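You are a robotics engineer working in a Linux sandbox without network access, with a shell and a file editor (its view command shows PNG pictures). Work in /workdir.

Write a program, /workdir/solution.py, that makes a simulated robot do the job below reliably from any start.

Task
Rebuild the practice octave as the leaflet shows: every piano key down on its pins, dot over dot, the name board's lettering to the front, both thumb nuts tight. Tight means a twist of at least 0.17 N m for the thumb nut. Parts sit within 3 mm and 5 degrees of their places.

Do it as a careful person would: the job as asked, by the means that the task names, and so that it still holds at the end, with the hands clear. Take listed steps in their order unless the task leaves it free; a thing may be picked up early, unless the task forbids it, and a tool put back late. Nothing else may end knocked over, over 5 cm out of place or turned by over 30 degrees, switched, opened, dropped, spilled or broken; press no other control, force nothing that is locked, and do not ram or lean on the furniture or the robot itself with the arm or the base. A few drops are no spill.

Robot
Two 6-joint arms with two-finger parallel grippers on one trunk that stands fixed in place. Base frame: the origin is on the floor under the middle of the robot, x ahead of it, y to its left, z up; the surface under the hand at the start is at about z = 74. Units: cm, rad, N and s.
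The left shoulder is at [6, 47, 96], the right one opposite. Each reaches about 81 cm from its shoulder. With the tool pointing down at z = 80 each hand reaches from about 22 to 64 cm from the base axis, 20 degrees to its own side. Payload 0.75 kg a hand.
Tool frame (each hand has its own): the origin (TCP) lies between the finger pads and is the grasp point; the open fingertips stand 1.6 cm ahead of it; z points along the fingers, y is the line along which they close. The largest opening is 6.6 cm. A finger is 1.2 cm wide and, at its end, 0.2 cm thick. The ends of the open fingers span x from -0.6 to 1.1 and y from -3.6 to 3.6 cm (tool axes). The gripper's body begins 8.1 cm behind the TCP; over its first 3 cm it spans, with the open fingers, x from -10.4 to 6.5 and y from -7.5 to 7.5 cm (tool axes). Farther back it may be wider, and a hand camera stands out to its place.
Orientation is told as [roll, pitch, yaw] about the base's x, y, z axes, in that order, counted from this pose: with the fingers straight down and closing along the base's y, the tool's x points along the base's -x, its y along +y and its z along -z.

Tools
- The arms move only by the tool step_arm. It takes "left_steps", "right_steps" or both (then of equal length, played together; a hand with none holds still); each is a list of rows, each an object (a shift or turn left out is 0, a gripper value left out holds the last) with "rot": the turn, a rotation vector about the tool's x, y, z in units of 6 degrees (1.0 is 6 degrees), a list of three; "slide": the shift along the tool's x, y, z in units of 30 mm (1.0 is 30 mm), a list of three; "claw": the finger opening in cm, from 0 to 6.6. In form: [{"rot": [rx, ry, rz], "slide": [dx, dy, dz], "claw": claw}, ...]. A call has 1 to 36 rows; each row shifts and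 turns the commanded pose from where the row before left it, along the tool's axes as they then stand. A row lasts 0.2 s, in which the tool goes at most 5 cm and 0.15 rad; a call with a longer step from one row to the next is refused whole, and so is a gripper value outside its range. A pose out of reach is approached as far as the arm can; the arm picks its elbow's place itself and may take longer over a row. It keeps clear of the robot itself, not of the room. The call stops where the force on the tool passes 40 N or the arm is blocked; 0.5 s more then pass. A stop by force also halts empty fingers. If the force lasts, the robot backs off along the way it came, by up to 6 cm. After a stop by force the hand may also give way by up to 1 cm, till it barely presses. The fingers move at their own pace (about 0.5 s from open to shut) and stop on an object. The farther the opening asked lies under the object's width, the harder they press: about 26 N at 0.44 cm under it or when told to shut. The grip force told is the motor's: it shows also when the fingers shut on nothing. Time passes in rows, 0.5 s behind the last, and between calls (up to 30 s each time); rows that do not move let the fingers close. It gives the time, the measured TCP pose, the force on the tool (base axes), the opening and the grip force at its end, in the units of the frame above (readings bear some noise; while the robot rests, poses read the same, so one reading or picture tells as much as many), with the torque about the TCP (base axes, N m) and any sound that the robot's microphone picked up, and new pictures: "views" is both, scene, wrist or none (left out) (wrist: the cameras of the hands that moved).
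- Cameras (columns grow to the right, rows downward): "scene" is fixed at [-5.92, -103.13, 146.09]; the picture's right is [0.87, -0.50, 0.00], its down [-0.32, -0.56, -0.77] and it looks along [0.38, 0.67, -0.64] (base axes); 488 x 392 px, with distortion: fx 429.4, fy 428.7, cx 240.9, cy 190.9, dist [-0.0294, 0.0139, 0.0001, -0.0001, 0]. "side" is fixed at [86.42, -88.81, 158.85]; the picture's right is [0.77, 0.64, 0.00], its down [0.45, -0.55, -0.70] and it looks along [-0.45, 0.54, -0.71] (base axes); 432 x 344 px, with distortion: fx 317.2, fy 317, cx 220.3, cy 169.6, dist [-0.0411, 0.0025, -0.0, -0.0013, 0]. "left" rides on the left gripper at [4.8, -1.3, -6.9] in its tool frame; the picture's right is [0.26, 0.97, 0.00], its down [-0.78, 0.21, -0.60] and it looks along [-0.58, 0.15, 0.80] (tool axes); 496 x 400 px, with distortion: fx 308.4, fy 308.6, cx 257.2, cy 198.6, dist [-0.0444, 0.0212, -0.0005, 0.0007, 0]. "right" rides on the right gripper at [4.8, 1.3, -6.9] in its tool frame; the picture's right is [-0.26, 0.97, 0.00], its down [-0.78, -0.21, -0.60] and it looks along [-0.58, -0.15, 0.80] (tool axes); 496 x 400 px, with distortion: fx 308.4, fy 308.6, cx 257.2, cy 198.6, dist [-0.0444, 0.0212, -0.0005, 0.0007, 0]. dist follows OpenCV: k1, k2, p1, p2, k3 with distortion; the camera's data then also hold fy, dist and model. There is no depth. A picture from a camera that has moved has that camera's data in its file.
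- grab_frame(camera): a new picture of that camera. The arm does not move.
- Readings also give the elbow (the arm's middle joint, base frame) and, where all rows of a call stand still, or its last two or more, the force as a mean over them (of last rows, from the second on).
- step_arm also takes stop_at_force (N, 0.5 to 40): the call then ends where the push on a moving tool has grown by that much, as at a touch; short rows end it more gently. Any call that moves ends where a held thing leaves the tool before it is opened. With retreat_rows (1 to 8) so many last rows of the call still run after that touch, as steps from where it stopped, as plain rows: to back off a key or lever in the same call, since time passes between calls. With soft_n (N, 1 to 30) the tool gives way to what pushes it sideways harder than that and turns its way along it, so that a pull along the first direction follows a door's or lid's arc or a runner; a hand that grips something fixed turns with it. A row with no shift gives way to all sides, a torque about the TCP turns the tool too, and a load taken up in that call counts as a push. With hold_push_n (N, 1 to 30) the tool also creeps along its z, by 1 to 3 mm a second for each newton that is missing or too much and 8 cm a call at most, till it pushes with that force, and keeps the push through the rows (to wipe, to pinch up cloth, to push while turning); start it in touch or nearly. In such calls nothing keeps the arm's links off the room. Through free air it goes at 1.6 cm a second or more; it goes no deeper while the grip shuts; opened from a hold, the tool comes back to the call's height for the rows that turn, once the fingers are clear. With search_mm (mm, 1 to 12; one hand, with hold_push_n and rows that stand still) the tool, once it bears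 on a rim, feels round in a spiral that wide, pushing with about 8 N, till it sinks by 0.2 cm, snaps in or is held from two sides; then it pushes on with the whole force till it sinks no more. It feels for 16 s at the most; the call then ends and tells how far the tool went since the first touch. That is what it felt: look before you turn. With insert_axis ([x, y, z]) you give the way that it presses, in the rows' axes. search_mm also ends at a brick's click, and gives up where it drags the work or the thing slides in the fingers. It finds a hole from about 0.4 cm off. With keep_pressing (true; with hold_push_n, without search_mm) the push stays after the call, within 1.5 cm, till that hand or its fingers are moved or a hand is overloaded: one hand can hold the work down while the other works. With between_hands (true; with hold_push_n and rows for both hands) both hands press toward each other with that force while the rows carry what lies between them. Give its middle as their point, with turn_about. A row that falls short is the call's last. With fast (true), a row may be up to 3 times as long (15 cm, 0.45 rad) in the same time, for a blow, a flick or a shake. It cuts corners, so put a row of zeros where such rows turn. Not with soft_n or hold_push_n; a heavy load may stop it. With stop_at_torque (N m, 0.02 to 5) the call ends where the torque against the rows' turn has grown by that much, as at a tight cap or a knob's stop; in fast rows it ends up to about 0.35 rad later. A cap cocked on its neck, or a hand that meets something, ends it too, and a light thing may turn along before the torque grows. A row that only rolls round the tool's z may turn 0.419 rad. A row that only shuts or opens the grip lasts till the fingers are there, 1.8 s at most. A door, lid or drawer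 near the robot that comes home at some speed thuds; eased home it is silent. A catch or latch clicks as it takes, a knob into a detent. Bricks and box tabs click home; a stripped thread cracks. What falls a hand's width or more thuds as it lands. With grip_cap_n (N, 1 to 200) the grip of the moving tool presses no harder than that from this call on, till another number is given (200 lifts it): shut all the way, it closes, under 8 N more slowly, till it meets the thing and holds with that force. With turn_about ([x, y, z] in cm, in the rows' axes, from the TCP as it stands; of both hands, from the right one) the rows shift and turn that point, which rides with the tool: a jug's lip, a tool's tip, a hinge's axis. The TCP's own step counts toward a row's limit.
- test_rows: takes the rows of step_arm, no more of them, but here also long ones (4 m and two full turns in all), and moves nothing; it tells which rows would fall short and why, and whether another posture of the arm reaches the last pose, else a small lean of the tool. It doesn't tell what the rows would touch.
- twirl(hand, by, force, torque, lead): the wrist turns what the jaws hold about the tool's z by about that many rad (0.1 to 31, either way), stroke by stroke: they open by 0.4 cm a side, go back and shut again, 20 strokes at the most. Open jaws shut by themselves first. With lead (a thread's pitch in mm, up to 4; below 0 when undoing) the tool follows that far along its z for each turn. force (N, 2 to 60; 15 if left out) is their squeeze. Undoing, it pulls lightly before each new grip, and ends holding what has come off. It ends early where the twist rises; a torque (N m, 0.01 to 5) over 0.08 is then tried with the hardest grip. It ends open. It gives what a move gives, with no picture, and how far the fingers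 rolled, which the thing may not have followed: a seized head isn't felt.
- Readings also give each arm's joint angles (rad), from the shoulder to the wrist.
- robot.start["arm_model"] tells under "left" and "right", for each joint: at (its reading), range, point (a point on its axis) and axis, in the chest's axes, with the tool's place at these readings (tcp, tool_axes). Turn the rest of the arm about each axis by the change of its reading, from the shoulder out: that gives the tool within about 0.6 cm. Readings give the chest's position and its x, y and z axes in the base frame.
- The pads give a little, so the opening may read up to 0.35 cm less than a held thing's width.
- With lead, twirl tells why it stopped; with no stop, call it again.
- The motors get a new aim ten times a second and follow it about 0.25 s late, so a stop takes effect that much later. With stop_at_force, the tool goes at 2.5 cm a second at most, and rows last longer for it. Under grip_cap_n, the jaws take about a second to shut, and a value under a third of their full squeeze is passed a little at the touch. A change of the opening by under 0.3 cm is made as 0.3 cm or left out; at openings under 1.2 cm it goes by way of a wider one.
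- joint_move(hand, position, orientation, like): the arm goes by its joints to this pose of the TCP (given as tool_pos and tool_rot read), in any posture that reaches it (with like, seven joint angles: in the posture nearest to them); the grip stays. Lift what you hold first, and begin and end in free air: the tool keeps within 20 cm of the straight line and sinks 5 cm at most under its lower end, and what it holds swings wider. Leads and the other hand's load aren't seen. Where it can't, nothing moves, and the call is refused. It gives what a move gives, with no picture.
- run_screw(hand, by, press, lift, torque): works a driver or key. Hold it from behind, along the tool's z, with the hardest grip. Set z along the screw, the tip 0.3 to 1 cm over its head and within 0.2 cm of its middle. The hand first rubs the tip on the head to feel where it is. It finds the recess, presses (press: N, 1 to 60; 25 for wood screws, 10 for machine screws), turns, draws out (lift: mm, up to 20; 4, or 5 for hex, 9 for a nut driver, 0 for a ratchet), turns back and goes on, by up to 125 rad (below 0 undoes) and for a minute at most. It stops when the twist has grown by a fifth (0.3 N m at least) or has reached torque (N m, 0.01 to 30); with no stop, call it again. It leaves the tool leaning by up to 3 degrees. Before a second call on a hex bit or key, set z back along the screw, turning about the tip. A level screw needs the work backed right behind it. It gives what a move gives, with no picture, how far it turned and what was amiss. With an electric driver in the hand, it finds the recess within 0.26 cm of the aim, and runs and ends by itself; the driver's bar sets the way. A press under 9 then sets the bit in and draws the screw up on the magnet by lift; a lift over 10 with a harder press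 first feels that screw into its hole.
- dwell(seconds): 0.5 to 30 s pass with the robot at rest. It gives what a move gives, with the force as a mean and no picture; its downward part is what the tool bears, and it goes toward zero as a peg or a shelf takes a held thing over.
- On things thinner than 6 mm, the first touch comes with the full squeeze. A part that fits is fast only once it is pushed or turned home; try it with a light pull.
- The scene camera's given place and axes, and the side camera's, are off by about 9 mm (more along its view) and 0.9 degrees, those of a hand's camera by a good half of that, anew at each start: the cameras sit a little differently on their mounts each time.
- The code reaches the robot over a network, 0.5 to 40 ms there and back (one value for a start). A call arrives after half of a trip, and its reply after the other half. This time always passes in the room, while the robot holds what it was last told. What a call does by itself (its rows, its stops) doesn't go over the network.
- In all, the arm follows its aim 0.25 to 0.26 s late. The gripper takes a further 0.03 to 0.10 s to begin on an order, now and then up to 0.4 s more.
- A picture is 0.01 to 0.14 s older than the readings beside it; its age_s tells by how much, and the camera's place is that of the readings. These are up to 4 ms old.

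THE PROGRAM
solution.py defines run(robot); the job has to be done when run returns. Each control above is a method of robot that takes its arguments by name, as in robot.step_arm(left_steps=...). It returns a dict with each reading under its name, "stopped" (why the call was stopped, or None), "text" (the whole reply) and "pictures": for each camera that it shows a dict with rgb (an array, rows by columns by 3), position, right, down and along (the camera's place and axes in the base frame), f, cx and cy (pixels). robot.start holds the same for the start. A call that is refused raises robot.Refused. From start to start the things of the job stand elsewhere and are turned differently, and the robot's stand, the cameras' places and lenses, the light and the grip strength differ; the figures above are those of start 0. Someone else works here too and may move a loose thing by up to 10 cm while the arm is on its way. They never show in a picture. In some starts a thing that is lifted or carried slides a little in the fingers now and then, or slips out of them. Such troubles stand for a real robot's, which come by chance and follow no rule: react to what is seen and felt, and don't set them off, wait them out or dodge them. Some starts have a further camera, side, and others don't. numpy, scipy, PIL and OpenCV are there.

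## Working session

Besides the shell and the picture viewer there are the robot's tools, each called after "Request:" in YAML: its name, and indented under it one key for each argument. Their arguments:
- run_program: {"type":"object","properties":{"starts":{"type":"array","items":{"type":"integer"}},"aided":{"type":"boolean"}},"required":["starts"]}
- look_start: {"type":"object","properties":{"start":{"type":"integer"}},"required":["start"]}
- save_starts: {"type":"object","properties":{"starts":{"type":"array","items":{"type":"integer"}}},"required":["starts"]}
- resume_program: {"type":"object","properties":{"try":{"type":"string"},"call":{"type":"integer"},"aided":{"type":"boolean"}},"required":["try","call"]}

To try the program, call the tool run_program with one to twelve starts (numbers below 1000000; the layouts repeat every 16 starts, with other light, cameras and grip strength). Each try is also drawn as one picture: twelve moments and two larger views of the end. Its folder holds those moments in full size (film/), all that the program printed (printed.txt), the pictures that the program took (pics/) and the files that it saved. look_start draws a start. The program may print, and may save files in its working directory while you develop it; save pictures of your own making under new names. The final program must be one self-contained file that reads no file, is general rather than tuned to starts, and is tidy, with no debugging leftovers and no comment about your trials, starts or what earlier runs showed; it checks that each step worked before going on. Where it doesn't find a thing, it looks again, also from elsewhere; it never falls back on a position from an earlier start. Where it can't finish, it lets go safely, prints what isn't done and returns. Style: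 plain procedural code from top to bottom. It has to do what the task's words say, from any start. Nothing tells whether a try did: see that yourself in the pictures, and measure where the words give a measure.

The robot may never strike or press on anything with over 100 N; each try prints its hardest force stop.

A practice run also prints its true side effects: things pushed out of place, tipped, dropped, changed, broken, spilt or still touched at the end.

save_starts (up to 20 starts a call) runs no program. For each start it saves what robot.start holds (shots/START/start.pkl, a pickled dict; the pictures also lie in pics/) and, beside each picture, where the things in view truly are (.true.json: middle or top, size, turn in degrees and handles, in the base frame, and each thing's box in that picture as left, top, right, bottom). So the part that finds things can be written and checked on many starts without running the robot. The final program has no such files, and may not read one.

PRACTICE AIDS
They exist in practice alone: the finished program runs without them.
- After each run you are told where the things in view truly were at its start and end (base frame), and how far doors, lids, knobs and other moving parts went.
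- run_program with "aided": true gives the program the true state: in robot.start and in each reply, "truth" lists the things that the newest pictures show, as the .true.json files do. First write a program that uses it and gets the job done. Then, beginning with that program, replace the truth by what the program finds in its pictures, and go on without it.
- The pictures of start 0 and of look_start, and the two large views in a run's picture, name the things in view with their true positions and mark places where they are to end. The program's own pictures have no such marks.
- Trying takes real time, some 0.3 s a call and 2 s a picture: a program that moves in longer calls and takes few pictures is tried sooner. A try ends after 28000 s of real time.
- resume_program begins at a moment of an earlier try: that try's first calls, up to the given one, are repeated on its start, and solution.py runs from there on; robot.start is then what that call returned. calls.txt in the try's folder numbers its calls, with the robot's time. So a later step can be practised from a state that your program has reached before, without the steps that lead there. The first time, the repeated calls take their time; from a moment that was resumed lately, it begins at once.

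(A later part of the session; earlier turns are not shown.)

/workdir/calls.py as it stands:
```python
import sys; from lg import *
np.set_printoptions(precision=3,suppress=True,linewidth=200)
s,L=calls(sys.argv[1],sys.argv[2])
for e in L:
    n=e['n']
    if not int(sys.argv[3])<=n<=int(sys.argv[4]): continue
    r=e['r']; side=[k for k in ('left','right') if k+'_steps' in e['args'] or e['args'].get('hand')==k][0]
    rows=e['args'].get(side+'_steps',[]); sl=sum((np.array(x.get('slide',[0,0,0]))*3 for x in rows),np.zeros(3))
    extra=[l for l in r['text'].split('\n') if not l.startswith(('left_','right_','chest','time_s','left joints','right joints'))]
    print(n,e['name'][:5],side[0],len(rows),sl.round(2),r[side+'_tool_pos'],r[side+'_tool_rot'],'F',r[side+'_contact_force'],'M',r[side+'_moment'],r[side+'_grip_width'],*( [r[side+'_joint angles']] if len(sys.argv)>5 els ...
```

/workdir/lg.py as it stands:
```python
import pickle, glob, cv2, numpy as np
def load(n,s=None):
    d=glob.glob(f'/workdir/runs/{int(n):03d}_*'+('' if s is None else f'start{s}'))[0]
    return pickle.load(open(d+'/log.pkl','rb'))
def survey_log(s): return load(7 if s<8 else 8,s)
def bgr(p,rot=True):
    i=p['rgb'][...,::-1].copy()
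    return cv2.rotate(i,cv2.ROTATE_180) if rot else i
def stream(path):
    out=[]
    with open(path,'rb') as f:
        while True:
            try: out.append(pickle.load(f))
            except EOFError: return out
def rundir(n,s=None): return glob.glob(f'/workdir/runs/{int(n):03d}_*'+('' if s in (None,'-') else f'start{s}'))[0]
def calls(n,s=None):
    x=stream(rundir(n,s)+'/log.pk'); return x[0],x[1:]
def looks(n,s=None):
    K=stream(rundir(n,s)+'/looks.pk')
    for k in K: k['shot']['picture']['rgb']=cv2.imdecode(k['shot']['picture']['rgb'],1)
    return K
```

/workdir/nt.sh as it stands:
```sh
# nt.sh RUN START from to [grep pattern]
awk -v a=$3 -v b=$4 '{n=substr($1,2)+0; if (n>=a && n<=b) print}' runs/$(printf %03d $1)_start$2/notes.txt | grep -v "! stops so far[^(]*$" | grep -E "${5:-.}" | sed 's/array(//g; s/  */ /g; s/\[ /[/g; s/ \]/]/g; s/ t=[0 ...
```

```bash
cd /workdir && W=170 ./nt.sh 31 140 540 615; python calls.py 31 140 570 603
```

```text
[540] inspect 0.46 0.45 169.0 0.69 577.0 [-0.001 -0.037 -0.049 -0.002 -0.002 0.002] [-0.047 -0.122 0.022 -0.002 -0.001 0.]
[542] offered 0.52 0.01 158.0 [-0.174 0.857 -0.689 -0.036 -0.016 -0.012]
[544] offered 0.4 0.18 275.0 [0.35 -0.851 0.647 0.042 0.02 0.014]
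[547] offered 0.42 0.14 419.0 [0.056 0.047 -0.103 -0.014 -0.005 -0.]
[549] gripped 0.98 [-0.025 0.005 -0.187 -0. -0.002 0.002]
[552] inspect 0.47 0.0 64.0 0.66 879.0 [0. -0.007 -0.004 -0.003 -0.001 0.005] [-0.07 -0.037 -0.141 0.002 0.002 0.002]
[555] inspect 0.34 0.0 117.0 0.21 116.0 [0. 0. 0.006 -0.001 -0.001 0.001] [0.005 -0.017 -0.075 0.001 -0.002 -0.002]
[558] set down [-0.001 0.038 -0.059 -0.002 -0.001 0.006] 0.0
[560] checkpoint 276 MB
[570] sought front strip True 0.46 [35.668 -20.975 73.935 -0.003 -0.041 -3.138]
[570] == front strip right 0.0 0 0 False
[572] sight front strip right 0.39 0.4 143.0 [-0.155 -0.044 -0. -0. 0. -0.002] [-0.049 -0.042 -0.038 0.002 0.001 -0.001]
[574] sight front strip right 0.3 0.29 182.0 [0.034 -0.075 -0. -0. 0. 0.007] [-0.02 -0.038 -0.047 0. -0.001 -0.]
[576] gripped 0.98 [0.081 0.069 0.097 0.003 -0.001 -0.]
[578] inspect 0.47 0.0 103.0 0.49 176.0 [-0. 0.005 -0.029 0.008 0.002 -0.003] [-0.066 -0.056 -0.058 0. 0.001 0.]
[581] inspect 0.21 0.0 110.0 0.43 750.0 [0. -0.043 -0.01 0.002 0. -0.001] [-0.042 0.009 0.001 0.003 -0.001 0.003]
[582] helper 0.38 0.39 84.0 0.59 984.0 [-0.186 0.013 -0.125 -0. 0.014 0.] [0.035 -0.042 0.068 0. -0.002 -0.002]
[584] inspect 0.18 0.0 102.0 0.42 721.0 [-0. -0.006 -0.002 0.001 -0. 0.002] [-0.037 -0.022 0.046 0.003 -0.001 0.004]
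[585] helper 0.39 0.39 85.0 0.62 959.0 [0.017 0. -0.03 0. -0.004 -0.002] [0.03 -0.08 0.069 -0.001 -0.001 -0.]
[587] GUESSES 5 0.1 0.18
[587] inspect 0.23 0.0 104.0 0.41 642.0 [0.351 -0.112 0.063 0.006 -0.15 -0.006] [-0.055 -0.059 0.041 -0.002 0.002 0.003]
[588] ! right hand out of reach, approached as far as the arm can: row 3 (row 3: the arm would meet the other arm; short by 0.5 cm and 0.017 rad)
[589] ! right hand out of reach, approached as far as the arm can: row 1 (row 1: the arm would meet the other arm; short by 0.9 cm and 0.035 rad)
[590] ! right hand out of reach, approached as far as the arm can: row 1 (row 1: the arm would meet the other arm; short by 0.8 cm and 0.035 rad)
[591] ! right hand out of reach, approached as far as the arm can: row 1 (row 1: the arm would meet the other arm; short by 0.8 cm and 0.035 rad)
[592] inspect 0.2 0.0 105.0 0.45 632.0 [-0. -0.066 0.005 0.003 -0.001 -0.004] [-0.047 -0.029 -0.139 -0. -0.005 0.006]
[593] ! right hand out of reach, approached as far as the arm can: row 1 (row 1: the arm would meet the other arm; short by 0.9 cm and 0.035 rad)
[594] ! right hand out of reach, approached as far as the arm can: row 1 (row 1: the arm would meet the other arm; short by 0.9 cm and 0.035 rad)
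[595] ! right hand out of reach, approached as far as the arm can: row 1 (row 1: the arm would meet the other arm; short by 1.0 cm and 0.035 rad)
[596] ! right hand out of reach, approached as far as the arm can: row 1 (row 1: the arm would meet the other arm; short by 0.9 cm and 0.035 rad)
[596] hover [-0.083 -0.194 2.089 0.027 -0.002 -0.003] 1.5
[597] down [-0.036 -0.065 0.665 -0.01 0.002 -0.003] [0.7, 0.6, 5.3]
[597] threaded [-0.036 -0.065 0.665 -0.01 0.002 -0.003] [0.7, 0.6, 5.3]
[598] ! right hand out of reach, approached as far as the arm can: row 1 (row 1: the arm would meet the other arm; short by 1.6 cm and 0.017 rad)
[599] inspect 0.24 0.0 101.0 0.4 592.0 [0. 0.006 0.001 -0. -0.002 0.007] [-0.114 -0.067 -0.081 -0.003 0.001 0.003]
[602] inspect 0.18 0.0 96.0 0.09 770.0 [-0. 0.016 0.008 -0.001 -0.003 0.01] [0.19 0.404 0.039 -0.003 0.001 0.005]
[602] REALIGN [np.float64(0.13722201950993562), np.float64(0.10787806351463927), np.float64(0.08741623691695925), np.float64(0.03551046444749381), np.float64(0.0872816967
[602] SETBACK the frame does not look as it should
[602] checkpoint 276 MB
[610] frame sought [np.float64(0.6137160129840232), np.float64(0.6137845831195143)] [-0.559 -2.019 -0. -0. 0. 0.074]
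[613] inspect 0.36 0.0 100.0 0.31 7.0 [0. -0.051 -0.022 0.005 0. 0.001] [-0.011 -0.013 0.011 0.001 -0. -0.]
570 step_ r 1 [0. 0. 0.] [29.61, -16.26, 91.76] [-0.002, 0.035, 0.785] F [0.6, -1.2, -0.7] M [0.09, -0.02, -0.01] 6.58
571 step_ r 10 [-3.23 -6.98  7.68] [35.71, -21.27, 84.07] [-0.017, 0.031, 0.079] F [-1.6, -0.7, -0.4] M [0.07, -0.21, 0.0] 6.58
572 step_ r 1 [0. 0. 0.] [35.73, -21.28, 84.08] [-0.016, 0.031, 0.077] F [-2.6, -2.0, -1.9] M [0.08, -0.2, 0.04] 6.58
573 step_ r 5 [-0.1   0.05  5.39] [35.59, -21.27, 78.84] [-0.017, 0.026, 0.078] F [-0.1, -0.2, -0.3] M [-0.09, 0.04, 0.05] 1.89
574 step_ r 1 [0. 0. 0.] [35.61, -21.27, 78.85] [-0.017, 0.026, 0.078] F [-0.2, 0.8, -0.4] M [-0.1, 0.05, 0.04] 1.89
575 step_ r 5 [-0.06 -0.11  1.72] [35.74, -21.4, 77.08] [-0.016, 0.028, 0.08] F [0.4, 0.4, 0.1] M [-0.13, 0.1, 0.03] 1.89
576 step_ r 1 [0. 0. 0.] [35.75, -21.41, 77.09] [-0.014, 0.028, 0.082] F [-0.7, -0.9, -0.6] M [-0.12, 0.05, 0.05] 0.98
577 step_ r 6 [ 0.01  0.02 -5.13] [35.74, -21.38, 81.95] [-0.016, 0.031, 0.084] F [2.1, 2.3, -1.8] M [-0.14, 0.19, -0.05] 0.98
578 step_ r 1 [0. 0. 0.] [35.77, -21.35, 81.95] [-0.014, 0.03, 0.084] F [2.7, 2.1, -1.5] M [-0.11, 0.22, -0.03] 0.98
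579 step_ r 22 [17.2   1.36 -1.1 ] [21.69, -9.3, 83.26] [-0.009, -0.03, -1.489] F [-1.0, -1.9, -1.5] M [0.21, -0.12, 0.03] 0.98
580 step_ l 17 [ -9.83 -43.51  13.63] [17.51, 7.26, 88.35] [-0.017, -0.242, -0.89] F [-0.9, 0.8, -1.6] M [-0.09, -0.11, 0.02] 6.58
581 step_ r 1 [0. 0. 0.] [21.68, -9.29, 83.33] [-0.01, -0.031, -1.489] F [-0.4, -1.3, -0.1] M [0.01, -0.01, 0.01] 0.98
582 step_ l 1 [0. 0. 0.] [17.56, 7.25, 88.39] [-0.017, -0.244, -0.89] F [-0.7, 0.4, -1.6] M [-0.12, -0.08, -0.01] 6.58
583 step_ r 4 [ 0.13 -0.01  0.33] [21.72, -9.07, 82.88] [-0.01, -0.012, -1.482] F [2.3, 4.2, -0.9] M [-0.1, 0.03, -0.03] 0.98
584 step_ r 1 [0. 0. 0.] [21.71, -9.08, 82.87] [-0.01, -0.014, -1.482] F [2.0, 4.6, -0.3] M [-0.14, 0.03, -0.03] 0.98
585 step_ l 1 [0. 0. 0.] [17.6, 7.22, 88.45] [-0.019, -0.244, -0.889] F [-1.3, 0.0, -1.5] M [-0.09, -0.04, -0.05] 6.58
586 step_ r 4 [-0.03 -0.03  1.73] [21.6, -9.26, 80.86] [-0.019, -0.023, -1.48] F [-1.1, -0.1, -1.7] M [0.08, -0.09, 0.03] 0.98
587 step_ r 1 [0. 0. 0.] [21.61, -9.25, 80.87] [-0.019, -0.023, -1.482] F [0.5, 0.9, -1.8] M [0.03, -0.09, 0.03] 0.98
588 step_ r 6 [ 3.47  1.   -0.43] [22.19, -6.05, 81.07] [-0.017, -0.143, -1.477] F [-2.6, -10.5, 1.4] M [0.27, 0.0, 0.01] 0.98 right hand out of reach, approached as far as the arm can: row 3 (row 3: the arm would meet the other arm; short by 0.5 cm and 0.017 rad)
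589 step_ r 4 [ 0.4   0.14 -0.02] [22.2, -6.02, 81.07] [-0.017, -0.145, -1.476] F [-3.9, -11.1, 1.2] M [0.29, -0.01, -0.04] 0.98 right hand out of reach, approached as far as the arm can: row 1 (row 1: the arm would meet the other arm; short by 0.9 cm and 0.035 rad)
590 step_ r 4 [ 0.37  0.13 -0.02] [22.21, -6.0, 81.07] [-0.017, -0.145, -1.476] F [-3.3, -10.6, 1.3] M [0.26, -0.02, -0.01] 0.98 right hand out of reach, approached as far as the arm can: row 1 (row 1: the arm would meet the other arm; short by 0.8 cm and 0.035 rad)
591 step_ r 4 [ 0.36  0.12 -0.02] [22.23, -6.01, 81.03] [-0.017, -0.145, -1.476] F [-3.6, -10.3, 0.6] M [0.24, -0.01, 0.0] 0.98 right hand out of reach, approached as far as the arm can: row 1 (row 1: the arm would meet the other arm; short by 0.8 cm and 0.035 rad)
592 step_ r 1 [0. 0. 0.] [22.23, -5.99, 81.03] [-0.017, -0.145, -1.476] F [-3.3, -8.6, 1.2] M [0.18, -0.03, -0.01] 0.98
593 step_ r 4 [0.27 0.11 0.12] [22.25, -5.94, 81.05] [-0.017, -0.143, -1.476] F [-3.5, -7.1, 1.2] M [0.17, 0.01, -0.02] 0.98 right hand out of reach, approached as far as the arm can: row 1 (row 1: the arm would meet the other arm; short by 0.9 cm and 0.035 rad)
594 step_ r 4 [0.24 0.09 0.11] [22.25, -5.93, 81.05] [-0.017, -0.143, -1.476] F [-2.6, -6.8, 1.6] M [0.14, 0.0, -0.01] 0.98 right hand out of reach, approached as far as the arm can: row 1 (row 1: the arm would meet the other arm; short by 0.9 cm and 0.035 rad)
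595 step_ r 4 [0.23 0.09 0.11] [22.25, -5.92, 81.05] [-0.017, -0.143, -1.476] F [-3.0, -7.2, 1.5] M [0.14, 0.0, 0.03] 0.98 right hand out of reach, approached as far as the arm can: row 1 (row 1: the arm would meet the other arm; short by 1.0 cm and 0.035 rad)
596 step_ r 4 [0.23 0.09 0.11] [22.25, -5.91, 81.05] [-0.017, -0.143, -1.476] F [-2.1, -6.8, 1.5] M [0.14, -0.02, 0.0] 0.98 right hand out of reach, approached as far as the arm can: row 1 (row 1: the arm would meet the other arm; short by 0.9 cm and 0.035 rad)
597 step_ r 6 [0.38 0.11 1.1 ] [22.31, -5.66, 79.65] [-0.024, -0.18, -1.475] F [0.7, 0.6, 5.3] M [-0.22, 0.06, 0.01] 0.98
598 step_ r 5 [-0.22 -0.06 -1.12] [22.31, -5.66, 79.65] [-0.024, -0.18, -1.475] F [-0.3, -0.2, 5.7] M [-0.26, 0.13, -0.04] 0.98 right hand out of reach, approached as far as the arm can: row 1 (row 1: the arm would meet the other arm; short by 1.6 cm and 0.017 rad)
599 step_ r 1 [0. 0. 0.] [22.31, -5.66, 79.65] [-0.024, -0.18, -1.475] F [1.2, 1.2, 5.4] M [-0.25, 0.1, -0.04] 0.98
600 step_ r 6 [-3.88 -0.95 -1.46] [21.55, -9.46, 80.96] [-0.019, -0.036, -1.478] F [0.4, 2.7, -2.1] M [0.19, -0.16, 0.07] 0.98
601 step_ r 5 [ 0.03  0.14 -1.93] [21.76, -9.46, 82.81] [-0.012, -0.026, -1.487] F [0.6, 1.0, -2.4] M [0.01, -0.03, 0.03] 0.98
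602 step_ r 1 [0. 0. 0.] [21.74, -9.44, 82.82] [-0.014, -0.026, -1.483] F [-0.3, 0.6, -2.4] M [0.09, -0.09, 0.02] 0.98
603 step_ r 7 [-0.11 -0.01 -5.92] [21.75, -9.54, 88.82] [-0.015, -0.03, -1.482] F [1.3, 1.3, -1.1] M [-0.03, 0.06, -0.01] 0.98
```

```bash
cd /workdir && python lk.py 31 140 "[578,581,582,584,585,587,592,599,602]" 0.9 3
```

```text
(no output)
```

View /workdir/tmp/a.png

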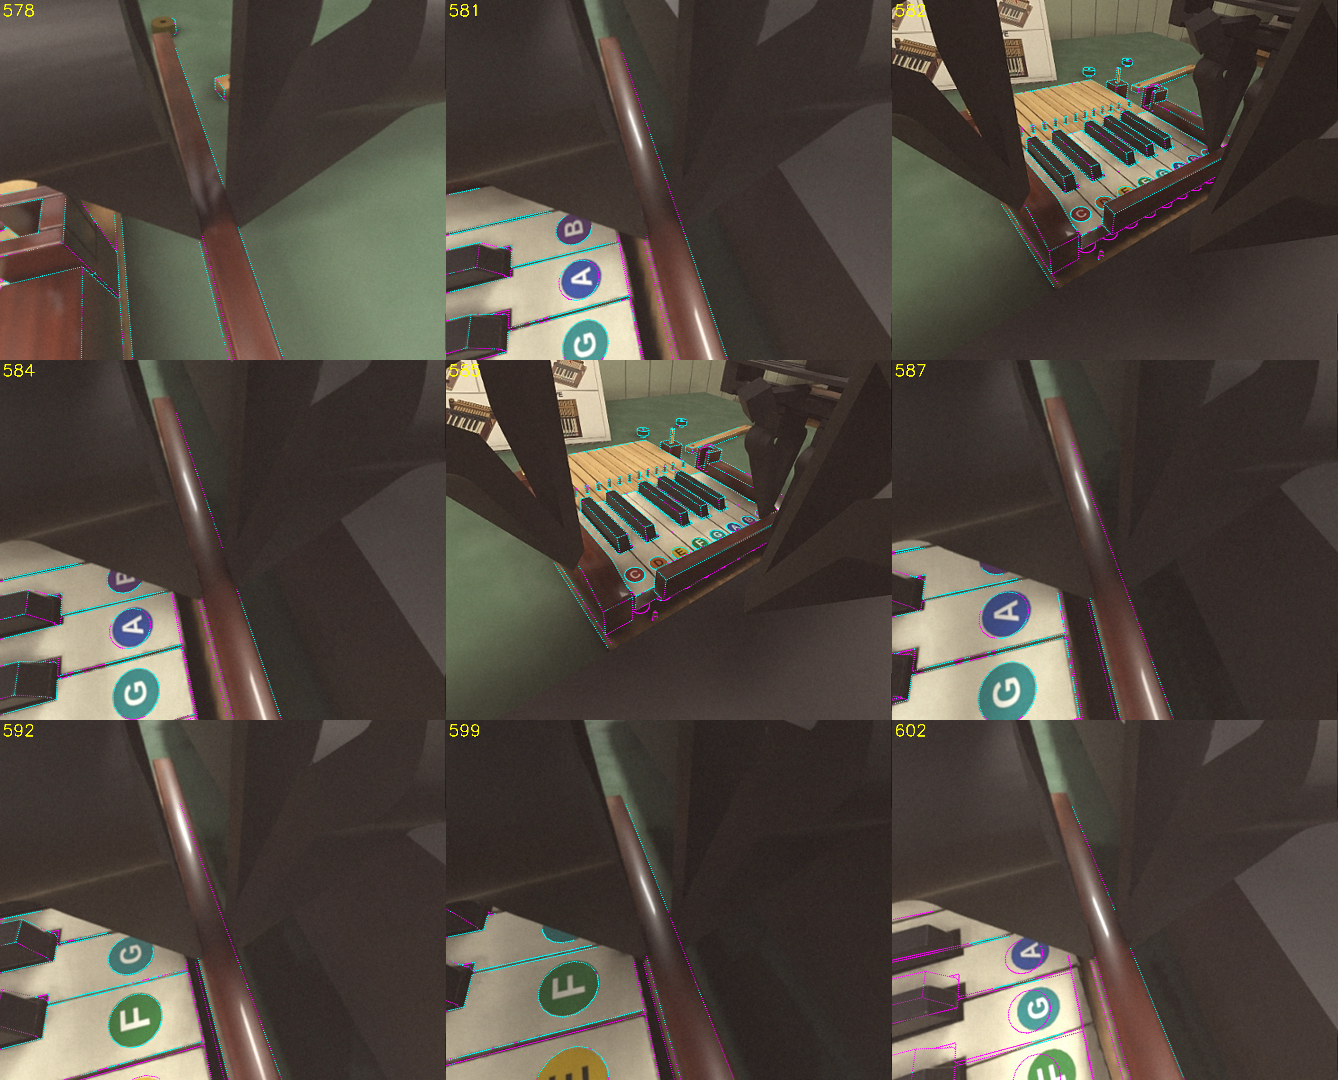

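```bash
cd /workdir && cat src/k_fit.py
```

```text
# ---------------------------------------------------------------- fitting the parts

LENGTHWISE = np.array([0.5, 0.03, 0.1, 0.004, 0.02, 0.006])
ON_PINS = np.array([0.1, 0.1, 0.5, 0.02, 0.04, 0.01])
ON_STUD = np.array([0.03, 0.03, 0.4, 0.01, 0.01, 1e-3])
PROBES = ((0, 0), (0, 0), (0.12, 0), (-0.12, 0), (0, 0.12), (0, -0.12), (0.25, 0), (-0.25, 0))  # along and across a part
THREAD_PITCH, THREAD_START = 0.1, 0.63
STROKE, TIGHT = 2.3, 0.29  # rad each way; N m as read, the wrist's friction included


def sidestep(bench, arm, part):
    """A shift that keeps the part off its neighbours till it is down by its pins; the strip's end then shows against the keys."""
    y = part.place[1, 3]
    shifts = {"cheek": (-0.8, 0.05 * y, 0), "strip": (-0.8, 3.5 * arm.sign, 0), "white": (0, -0.04 * y, 0), "wide": (0, -0.04 * y, 0)}
    return bench.frame.pose[:3, :3] @ shifts.get(part.kind, (0, 0, 0))


def call_helper(bench, arm, part):
    """Brings the free hand's camera to where it sees an end of the long part that the arm holds over its place."""
    helper = other_arm(bench, arm)
    point = apply(bench.frame.pose, part.place[:3, 3] + (0, helper.sign * 8, part.entry + 2 * (part.kind == "strip")))
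    a = viewpoint(bench, helper, point, -helper.sign * 0.5, distance=20, slant=0.7)
    if a is None:
        return None
    travel(bench, helper, a, claw=6.6)
    return helper


def realign(bench, match):
    """Where the newest shot matches the frame badly, fits it anew from a little aside, since like edges lie close together there."""
    shot = bench.shot
    tried = [(match.overall + 0.05, shot.slack, match)]
    for way in (X, -X, Y, -Y) if match.overall < 0.35 else ():
        shot.slack = np.r_[0.35 * way @ camera_pose(shot)[:3, :3], 0, 0, 0]
        match = refine([shot], bench.things, {}, MEDIUM)[bench.frame]
        tried.append((match.overall, shot.slack, match))
    score, shot.slack, match = max(tried, key=lambda item: item[0])
    if len(tried) > 1: note("REALIGN", [item[0] for item in tried], shot.slack)
    trim_by(bench, shot)
    return match


def measure(bench, arm, helper=None):
    """Measures the held part against the frame, and makes sure that neither has shifted much."""
    part, hold = arm.held, arm.hold
    check_frame(bench, realign(bench, inspect(bench, arm)[bench.frame]))
    if helper:
        above = gap(bench.frame.pose @ part.place, part.pose)[2] > part.entry - 0.5
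        others = [part.grip @ pose(X * along) for along in (1, -1, 2, -2) if above]
        best_grip(bench, snap(bench, helper), part, LENGTHWISE, ([part.grip], others), 0.25)
    slip = untwist(part.grip @ hold.tool)
    if norm(slip[3:]) > 0.2 or norm(slip[:3]) > 2:
        note("slip", slip)
        raise Setback(f"the {part.name} has slid in the hand")


def lower(bench, arm, seat):
    """Lowers the held part toward the pose seat while it bears on nothing; a key's head swings clear of its neighbour's."""
    part = arm.held
    pin = pose(apply(seat, (BALANCE_X - part.place[0, 3], part.tail, 0)))
    swung = pin @ flat_pose(0, 0, 0, part.swing) @ inverse(pin) @ seat
    for height in (*[part.entry - 1] * (part.entry - 1 > part.drop), part.drop, part.drop - 0.2):
        if bearing(bench, arm) < TOUCH and gap(seat, part.pose)[2] > part.drop + part.leeway / 2:
            move(bench, arm, shifted(swung, Z * height) @ inverse(part.grip), pace=0.12, free=False)
            note("down", gap(seat, part.pose), bench.reply[arm.side + "_contact_force"])
    if part.swing:
        move(bench, arm, shifted(seat, Z * gap(seat, part.pose)[2]) @ inverse(part.grip), free=False)
        note("swung", gap(seat, part.pose), bench.reply[arm.side + "_contact_force"])


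def work_in(bench, arm, seat):
    """Lowers the name board on a zigzag: one end finds its slot while the other rests on its post, and then that one."""
    part = arm.held
    for top, bottom, along in ((part.entry, 2.1, -0.4), (2.1, 0.9, 0.3), (0.9, 0.5, 0.3), (0.9, 0.5, -0.3)):
        if gap(seat, part.pose)[2] > 1.0:
            zigzag = [seat @ pose((along, 0.3 * (-1) ** n, height)) for n, height in enumerate(np.arange(top, bottom, -0.12))]
            stations = [a @ inverse(part.grip) for a in (*zigzag, seat @ pose((along / 2, 0, bottom)))]
            move(bench, arm, *stations, pace=0.05, free=False)
            note("zigzag", gap(seat, part.pose), bench.reply[arm.side + "_contact_force"])
    if gap(seat, part.pose)[2] < 1.1:
        move(bench, arm, seat @ inverse(part.grip), pace=0.1, free=False)


def over(bench, part, place, height, aside=0):
    """The tool's pose that holds the part so high above a place on the frame."""
    return shifted(bench.frame.pose @ place, Z * height + aside) @ inverse(part.grip)


def come_down(bench, arm, place, helper):
    """Measures the held part high above its place, and brings it down to the tips of its pins, but a little aside."""
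    part = arm.held
    aside = sidestep(bench, arm, part)
    measure(bench, arm, helper)
    if part.clear > part.entry + 1:
        arrive(bench, arm, drawn_in(arm, over(bench, part, place, part.clear, aside)), 0.25)
        if helper:
            measure(bench, arm, helper)
        arrive(bench, arm, drawn_in(arm, over(bench, part, place, part.entry + 0.1, aside), 0.1), 0.25, pace=0.5)
        measure(bench, arm)


def thread(bench, arm, place, aside, helper):
    """Tries to get the held part down on its place; tells whether it went, and else lifts it off again."""
    part = arm.held
    arrive(bench, arm, over(bench, part, place, part.entry, aside), 0.12, pace=0.5)
    measure(bench, arm, helper)
    hover = over(bench, part, place, part.entry, aside)
    if max(np.abs(gap(hover @ part.grip, part.pose)) * [1, 1, 0.4, 12, 12, 12]) > 0.1:
        arrive(bench, arm, hover, 0.1)
    note("hover", gap(bench.frame.pose @ place, part.pose), bearing(bench, arm))
    (work_in if part.kind == "name" else lower)(bench, arm, shifted(bench.frame.pose @ place, aside))
    if part.kind != "strip":  # there the fingers press keys down, which would mislead the cameras
        measure(bench, arm, helper)
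    error = gap(bench.frame.pose @ place, part.pose)
    note("threaded", error, bench.reply[arm.side + "_contact_force"])
    if error[2] < part.drop + part.leeway and norm(error[:2]) < 0.4 and norm(error[3:5]) < 0.04:
        return True
    move(bench, arm, shifted(arm.pose, Z * (part.entry - error[2] + part.form.high[0] * norm(error[3:5]))), pace=0.3)
    measure(bench, arm, helper)
    return False


def fit(bench, arm, place):
    """Threads the part that the arm holds onto its pins or into its slots."""
    part = arm.held
    high = drawn_in(arm, over(bench, part, place, part.clear + 0.4, sidestep(bench, arm, part)))
    travel(bench, arm, high)
    helper = call_helper(bench, arm, part) if part.kind in BARS else None
    come_down(bench, arm, place, helper)
    for probe in PROBES:
        if thread(bench, arm, place, (bench.frame.pose @ place)[:3, :2] @ probe, None if part.kind == "strip" else helper):
            return
        if part.kind == "strip":
            arrive(bench, arm, high, 0.3, pace=0.5)
            come_down(bench, arm, place, helper)
    raise Setback(f"the {part.name} does not go in")


def withdraw(bench, arm):
    move(bench, arm, drawn_in(arm, shifted(arm.pose, Z * 6)), pace=0.5)


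def nut_grip(bench, arm, nut, height, angle):
    """The tool's pose on a nut that stands so far above its seat, with the wrist's last joint at this angle."""
    a = shifted(bench.frame.pose @ nut.place, Z * height) @ holds(nut)[0].tool
    return a @ twist(np.r_[0, 0, 0, Z * (angle - joints_for(arm, a)[0, 5])])


def turn_tight(bench, arm):
    """Turns a nut that has met its seat on in small steps while the pads stay on it; tells whether the twist got large enough."""
    twists = [0]
    while len(twists) < 9 and arm.opening > arm.held.width - 0.4 and arm.joints[5] < 2.85:
        play(bench, arm, rows_to(arm, [arm.aim @ twist(np.r_[0, 0, 0, Z * 0.04])]) + [{}])
        twists.append(bench.reply[arm.side + "_moment"][2])
        note("tight", twists[-1], arm.opening)
        if np.mean(sorted(twists)[-2:]) >= TIGHT:
            return True
    return False


def stroke(bench, arm, nut, height):
    """Turns the nut in the hand as far as the wrist goes and lets it go; tells whether it came tight.

    A nut that may not have taken its thread yet is pressed on the stud, and let go only when it is down on it.
    """
    def off(aside, above):
        error = gap(bench.frame.pose @ nut.place, nut.pose)
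        return loose and (norm(error[:2]) > aside or error[2] > THREAD_START + above)

    loose = height > THREAD_START - 0.08
    end = nut_grip(bench, arm, nut, height - (0.4 if loose else THREAD_PITCH * STROKE / np.pi), STROKE)
    ended = move(bench, arm, end, pace=0.5 if height < 0.15 else 1.25, free=False, stop_at_torque=0.12)
    note("turned", arm.joints[5], gap(bench.frame.pose @ nut.place, nut.pose)[:3], bench.reply[arm.side + "_contact_force"], bench.reply[arm.side + "_moment"])
    for deeper in (0.1, 0.3):
        if off(np.inf, 0.12):
            move(bench, arm, shifted(end, -Z * deeper), pace=0.12, free=False)
            note("pressed", gap(bench.frame.pose @ nut.place, nut.pose)[:3])
    if off(0.35, np.inf):
        inspect(bench, arm)
        note("aside", gap(bench.frame.pose @ nut.place, nut.pose)[:3])
    if off(0.45, 0.12):
        nut.base = None
        raise Setback("the thumb nut does not go down on its stud")
    tight = not ended and height < 0.22 and turn_tight(bench, arm)
    let_go(bench, arm, 1.4)
    return tight


def nut_height(bench, arm, nut, height):
    """With the open fingers round the nut, looks how far it stands above its seat."""
    for angle in (-STROKE, 0, STROKE):
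        arrive(bench, arm, nut_grip(bench, arm, nut, height, angle), 0.4, pace=1.25)
        nut.pose = shifted(bench.frame.pose @ nut.place, Z * height)
        matches = look(bench, arm, {nut: ON_STUD})
        error = gap(bench.frame.pose @ nut.place, nut.pose)
        note("nut", error, matches[nut].overall, matches[nut].share, matches[nut].count, matches[bench.frame].overall, bench.shot.slack)
        check_frame(bench, matches[bench.frame])
        if matches[nut].overall > 0.24 and norm(error[:2]) < 0.25:
            return error[2]
    lose(nut)
    raise Setback("the thumb nut is not on its stud")


def tighten(bench, nut):
    """Runs a nut that is on its stud down stroke by stroke, and turns it tight."""
    arm, height = max(bench.arms, key=lambda arm: spare_reach(arm, nut_grip(bench, arm, nut, 0, 0))[0]), 0.5
    if norm(arm.pose[:3, 3] - nut.pose[:3, 3]) > 3:
        make_way(bench, arm)
        travel(bench, arm, drawn_in(arm, nut_grip(bench, arm, nut, 4, -STROKE)), claw=nut.width + 1.4)
        check_frame(bench, look(bench, arm, {})[bench.frame])
    for _ in range(18):
        height = nut_height(bench, arm, nut, height)
        if height < -0.25:
            nut.pose, nut.base = bench.frame.pose @ nut.place @ turned_over(nut, X * np.pi), None
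            raise Setback("the thumb nut sits upside down on its stud")
        arrive(bench, arm, nut_grip(bench, arm, nut, height, -STROKE), 0.1, pace=1.25)
        set_fingers(bench, arm, 0)
        arm.held, arm.hold, nut.holder, nut.grip = nut, holds(nut)[0], arm, inverse(arm.pose) @ nut.pose
        if stroke(bench, arm, nut, height):
            return withdraw(bench, arm)
    raise Setback("the thumb nut does not get tight")


def ends_off(bench, part):
    """How far the part's two ends lie off their places."""
    ends = np.outer((part.form.low[0], part.form.high[0]), X)
    return apply(inverse(bench.frame.pose @ part.place) @ part.pose, ends) - ends


def check_marks(bench, shots, part):
    """Makes sure that a part in its place shows its lettering or the right dot; a key mistaken for another is taken off again."""
    if part.kind == "name" and lettered_side(shots, bench.things, part) == -1:
        part.pose, part.base = part.pose @ flat_pose(0, 0, 0, np.pi), None
        raise Setback("the name board's lettering faces the back")
    seated = part.kind in ("white", "wide") and np.abs(ends_off(bench, part)).max() < 0.4
    name = dot_name(shots, bench.things, part) if seated else None
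    note("dot", part.name, name)
    for other in loose_parts(bench):
        if other.name == name:
            part.pose, part.base, other.pose = other.pose, None, part.pose
            raise Setback(f"the {name} sits in the place of the {part.name}")


def standing(bench, part):
    """Looks at a part's place from aslant; gives how far the part stands above it, or None where it is not there."""
    frame = bench.frame
    point = apply(frame.pose, part.place[:3, 3] + Z * 1.5 - X * 7 * (part.kind in KEYS))
    arm = min(bench.arms, key=lambda arm: norm(point - arm.shoulder) + 0.4 * norm(point - arm.pose[:3, 3]))
    for yaw, slant in ((0.0, 0.7), (-0.5, 0.5), (0.5, 0.3)):
        part.pose, part.base = frame.pose @ part.place, frame
        shots = view(bench, arm, point, yaw, distance=19, slant=slant)
        if not shots:
            continue
        check_frame(bench, refine(shots, bench.things, {frame: lying(frame.pose, 0.3, 0.02)}, MEDIUM)[frame])
        match = refine(shots, bench.things, {part: ON_PINS}, MEDIUM)[part]
        ends = ends_off(bench, part)
        note("checked", match.overall, match.share, match.count, gap(frame.pose @ part.place, part.pose), ends[:, 2], untwist(frame.pose), shots[0].slack)
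        if match.overall > 0.24 and np.abs(ends[:, 1]).max() < 0.4 and ends[:, 2].min() > -0.9:
            check_marks(bench, shots, part)
            return ends[:, 2].max()
    return None


def secure(bench, part):
    """Makes sure that a part that was put on the frame is all the way down, and a nut tight."""
    if part.kind == "nut":
        tighten(bench, part)
    height = standing(bench, part)
    if height is None:
        lose(part)
        raise Setback(f"the {part.name} is not in its place")
    if height > 0.28:
        part.base, part.askew = part.base if part.kind == "nut" else None, True
        raise Setback(f"the {part.name} is not all the way down")
    part.pose, part.done = bench.frame.pose @ part.place, True


def bring(bench, part):
    """Takes a loose part one stage on: within reach, upright, to a relay or into its place."""
    covers = [other for other in near(bench, part, 0) if other.base and other.kind in ("name", "rail", "nut")]
    if any(other.pose[2, 3] > part.pose[2, 3] + 1 for other in covers):
        raise Setback(f"the {part.name} lies under fitted parts")
    placed = Record(**{**vars(part), "pose": bench.frame.pose @ part.place})
    if make_room(bench, [other for other in near(bench, placed, 0) if other is not part]):
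        return
    plan = make_plan(bench, part)
    if (plan is None or plan.cost > 8) and make_room(bench, obstacles(bench, part, plan)):
        return
    if plan is None:
        if draw_near(bench, part) or make_room(bench, [other for reach in (1, 3, 6, 10) for other in near(bench, part, reach)]):
            return
        lose(part)
        raise Setback(f"the hands cannot get at the {part.name}")
    note("==", part.name, plan.arm.side, plan.cost, plan.hold.pitch, plan.hold.roll, plan.relay is not None)
    try:
        take(bench, plan.arm, part, plan.hold)
    except Setback:
        plan.hold.cost += 0.4  # so that another hold is tried next
        raise
    if plan.relay is not None:
        return set_down(bench, plan.arm, plan)
    if plan.place is None:
        return set_upright(bench, part)
    fit(bench, plan.arm, plan.place)
    part.base = bench.frame
    if part.kind == "nut":
        stroke(bench, plan.arm, part, THREAD_START)
    else:
        let_go(bench, plan.arm, 0.4)
        withdraw(bench, plan.arm)


# ---------------------------------------------------------------- the job

def advance(bench, part):
    """Does what is next to be done with a part; tells whether it is finished."""
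    part.sought = False
    seek_all(bench)
    if part.pose is None:
        raise Setback(f"the {part.name} is not in sight")
    if part.base is None:
        bring(bench, part)
    if part.base:
        secure(bench, part)
    return part.done


def bring_frame_near(bench):
    """Shifts the frame a little if some of its places lie badly for the hands; tells whether it stands well."""
    seek_all(bench)
    shift = frame_shift(bench)
    if shift.any():
        clear_way(bench, shift)
        shift_frame(bench, shift)
    return not shift.any()


def free_hands(bench):
    """Lifts the hands off the work, finds the frame again if it is in doubt and lays down what is held."""
    for arm in bench.arms:
        if arm.held and arm.held.base:
            let_go(bench, arm, 1.4)
        if arm.pose[2, 3] < 88:
            withdraw(bench, arm)
    if bench.doubt is not None:
        seek_frame(bench)
    for arm in bench.arms:
        if arm.held:
            set_down(bench, arm)
    bench.upset = False


def persist(bench, tries, step, *arguments):
    """Repeats a step till it tells that it is finished, and frees the hands after each setback."""
    for _ in range(tries):
        checkpoint(bench)
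        try:
            if bench.upset:
                free_hands(bench)
            if step(bench, *arguments):
                return True
        except (Setback, ValueError, cv2.error) as setback:  # the latter two where a picture cannot be worked out
            note("SETBACK", setback)
            print(f"Setback: {setback}.")
            bench.upset = True
    return False


def review(bench):
    """Looks the whole octave over with both hands; what does not look right counts as not done."""
    frame, shots = bench.frame, []
    for arm, (x, yaw) in itertools.product(bench.arms, ((3, 0.0), (15, -0.7))):
        shots += view(bench, arm, apply(frame.pose, (x, 5 * arm.sign, 4)), yaw * arm.sign, distance=22, slant=0.6)
    check_frame(bench, refine(shots, bench.things, {frame: lying(frame.pose, 0.3, 0.02)}, MEDIUM)[frame])
    for part in bench.parts:
        match = refine(shots, bench.things, {part: ON_PINS}, MEDIUM[1:], slack=None)[part]
        note("review", part.name, match.overall, match.count, ends_off(bench, part).ravel())
        part.done = not absent(match) and ends_off(bench, part)[:, 1:].max() < 0.3
        part.pose = frame.pose @ part.place
    return True


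def assemble(bench):
    """Fits the parts that are not done, in the leaflet's order; stops at the first that will not go."""
    return all(part.done or persist(bench, 12, advance, part) for part in bench.parts)


def park(bench):
    for arm in bench.arms:
        make_way(bench, arm)
    return True


def put_down(bench):
    """Lowers what a hand still holds till it rests on whatever is under it, and lets it go."""
    for arm in bench.arms:
        if arm.held:
            drop = apply(arm.held.pose, part_points(arm.held))[:, 2].min() - TABLE
            move(bench, arm, shifted(arm.pose, -Z * drop), pace=0.15, free=False, stop_at_force=10)
            let_go(bench, arm, 1.2)
            withdraw(bench, arm)
    return True


def run(robot):
    bench = set_up(robot)
    if persist(bench, 3, survey):
        persist(bench, 2, complete_survey)
        persist(bench, 3, bring_frame_near)
        if assemble(bench) and persist(bench, 2, review):
            assemble(bench)
    if not persist(bench, 3, park):
        bench.upset = False
        persist(bench, 1, put_down)
    left = [part.name for part in bench.parts if not part.done]
    print(f"Not done: {', '.join(left)}." if left else "The octave is rebuilt and both thumb nuts are tight.")
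```

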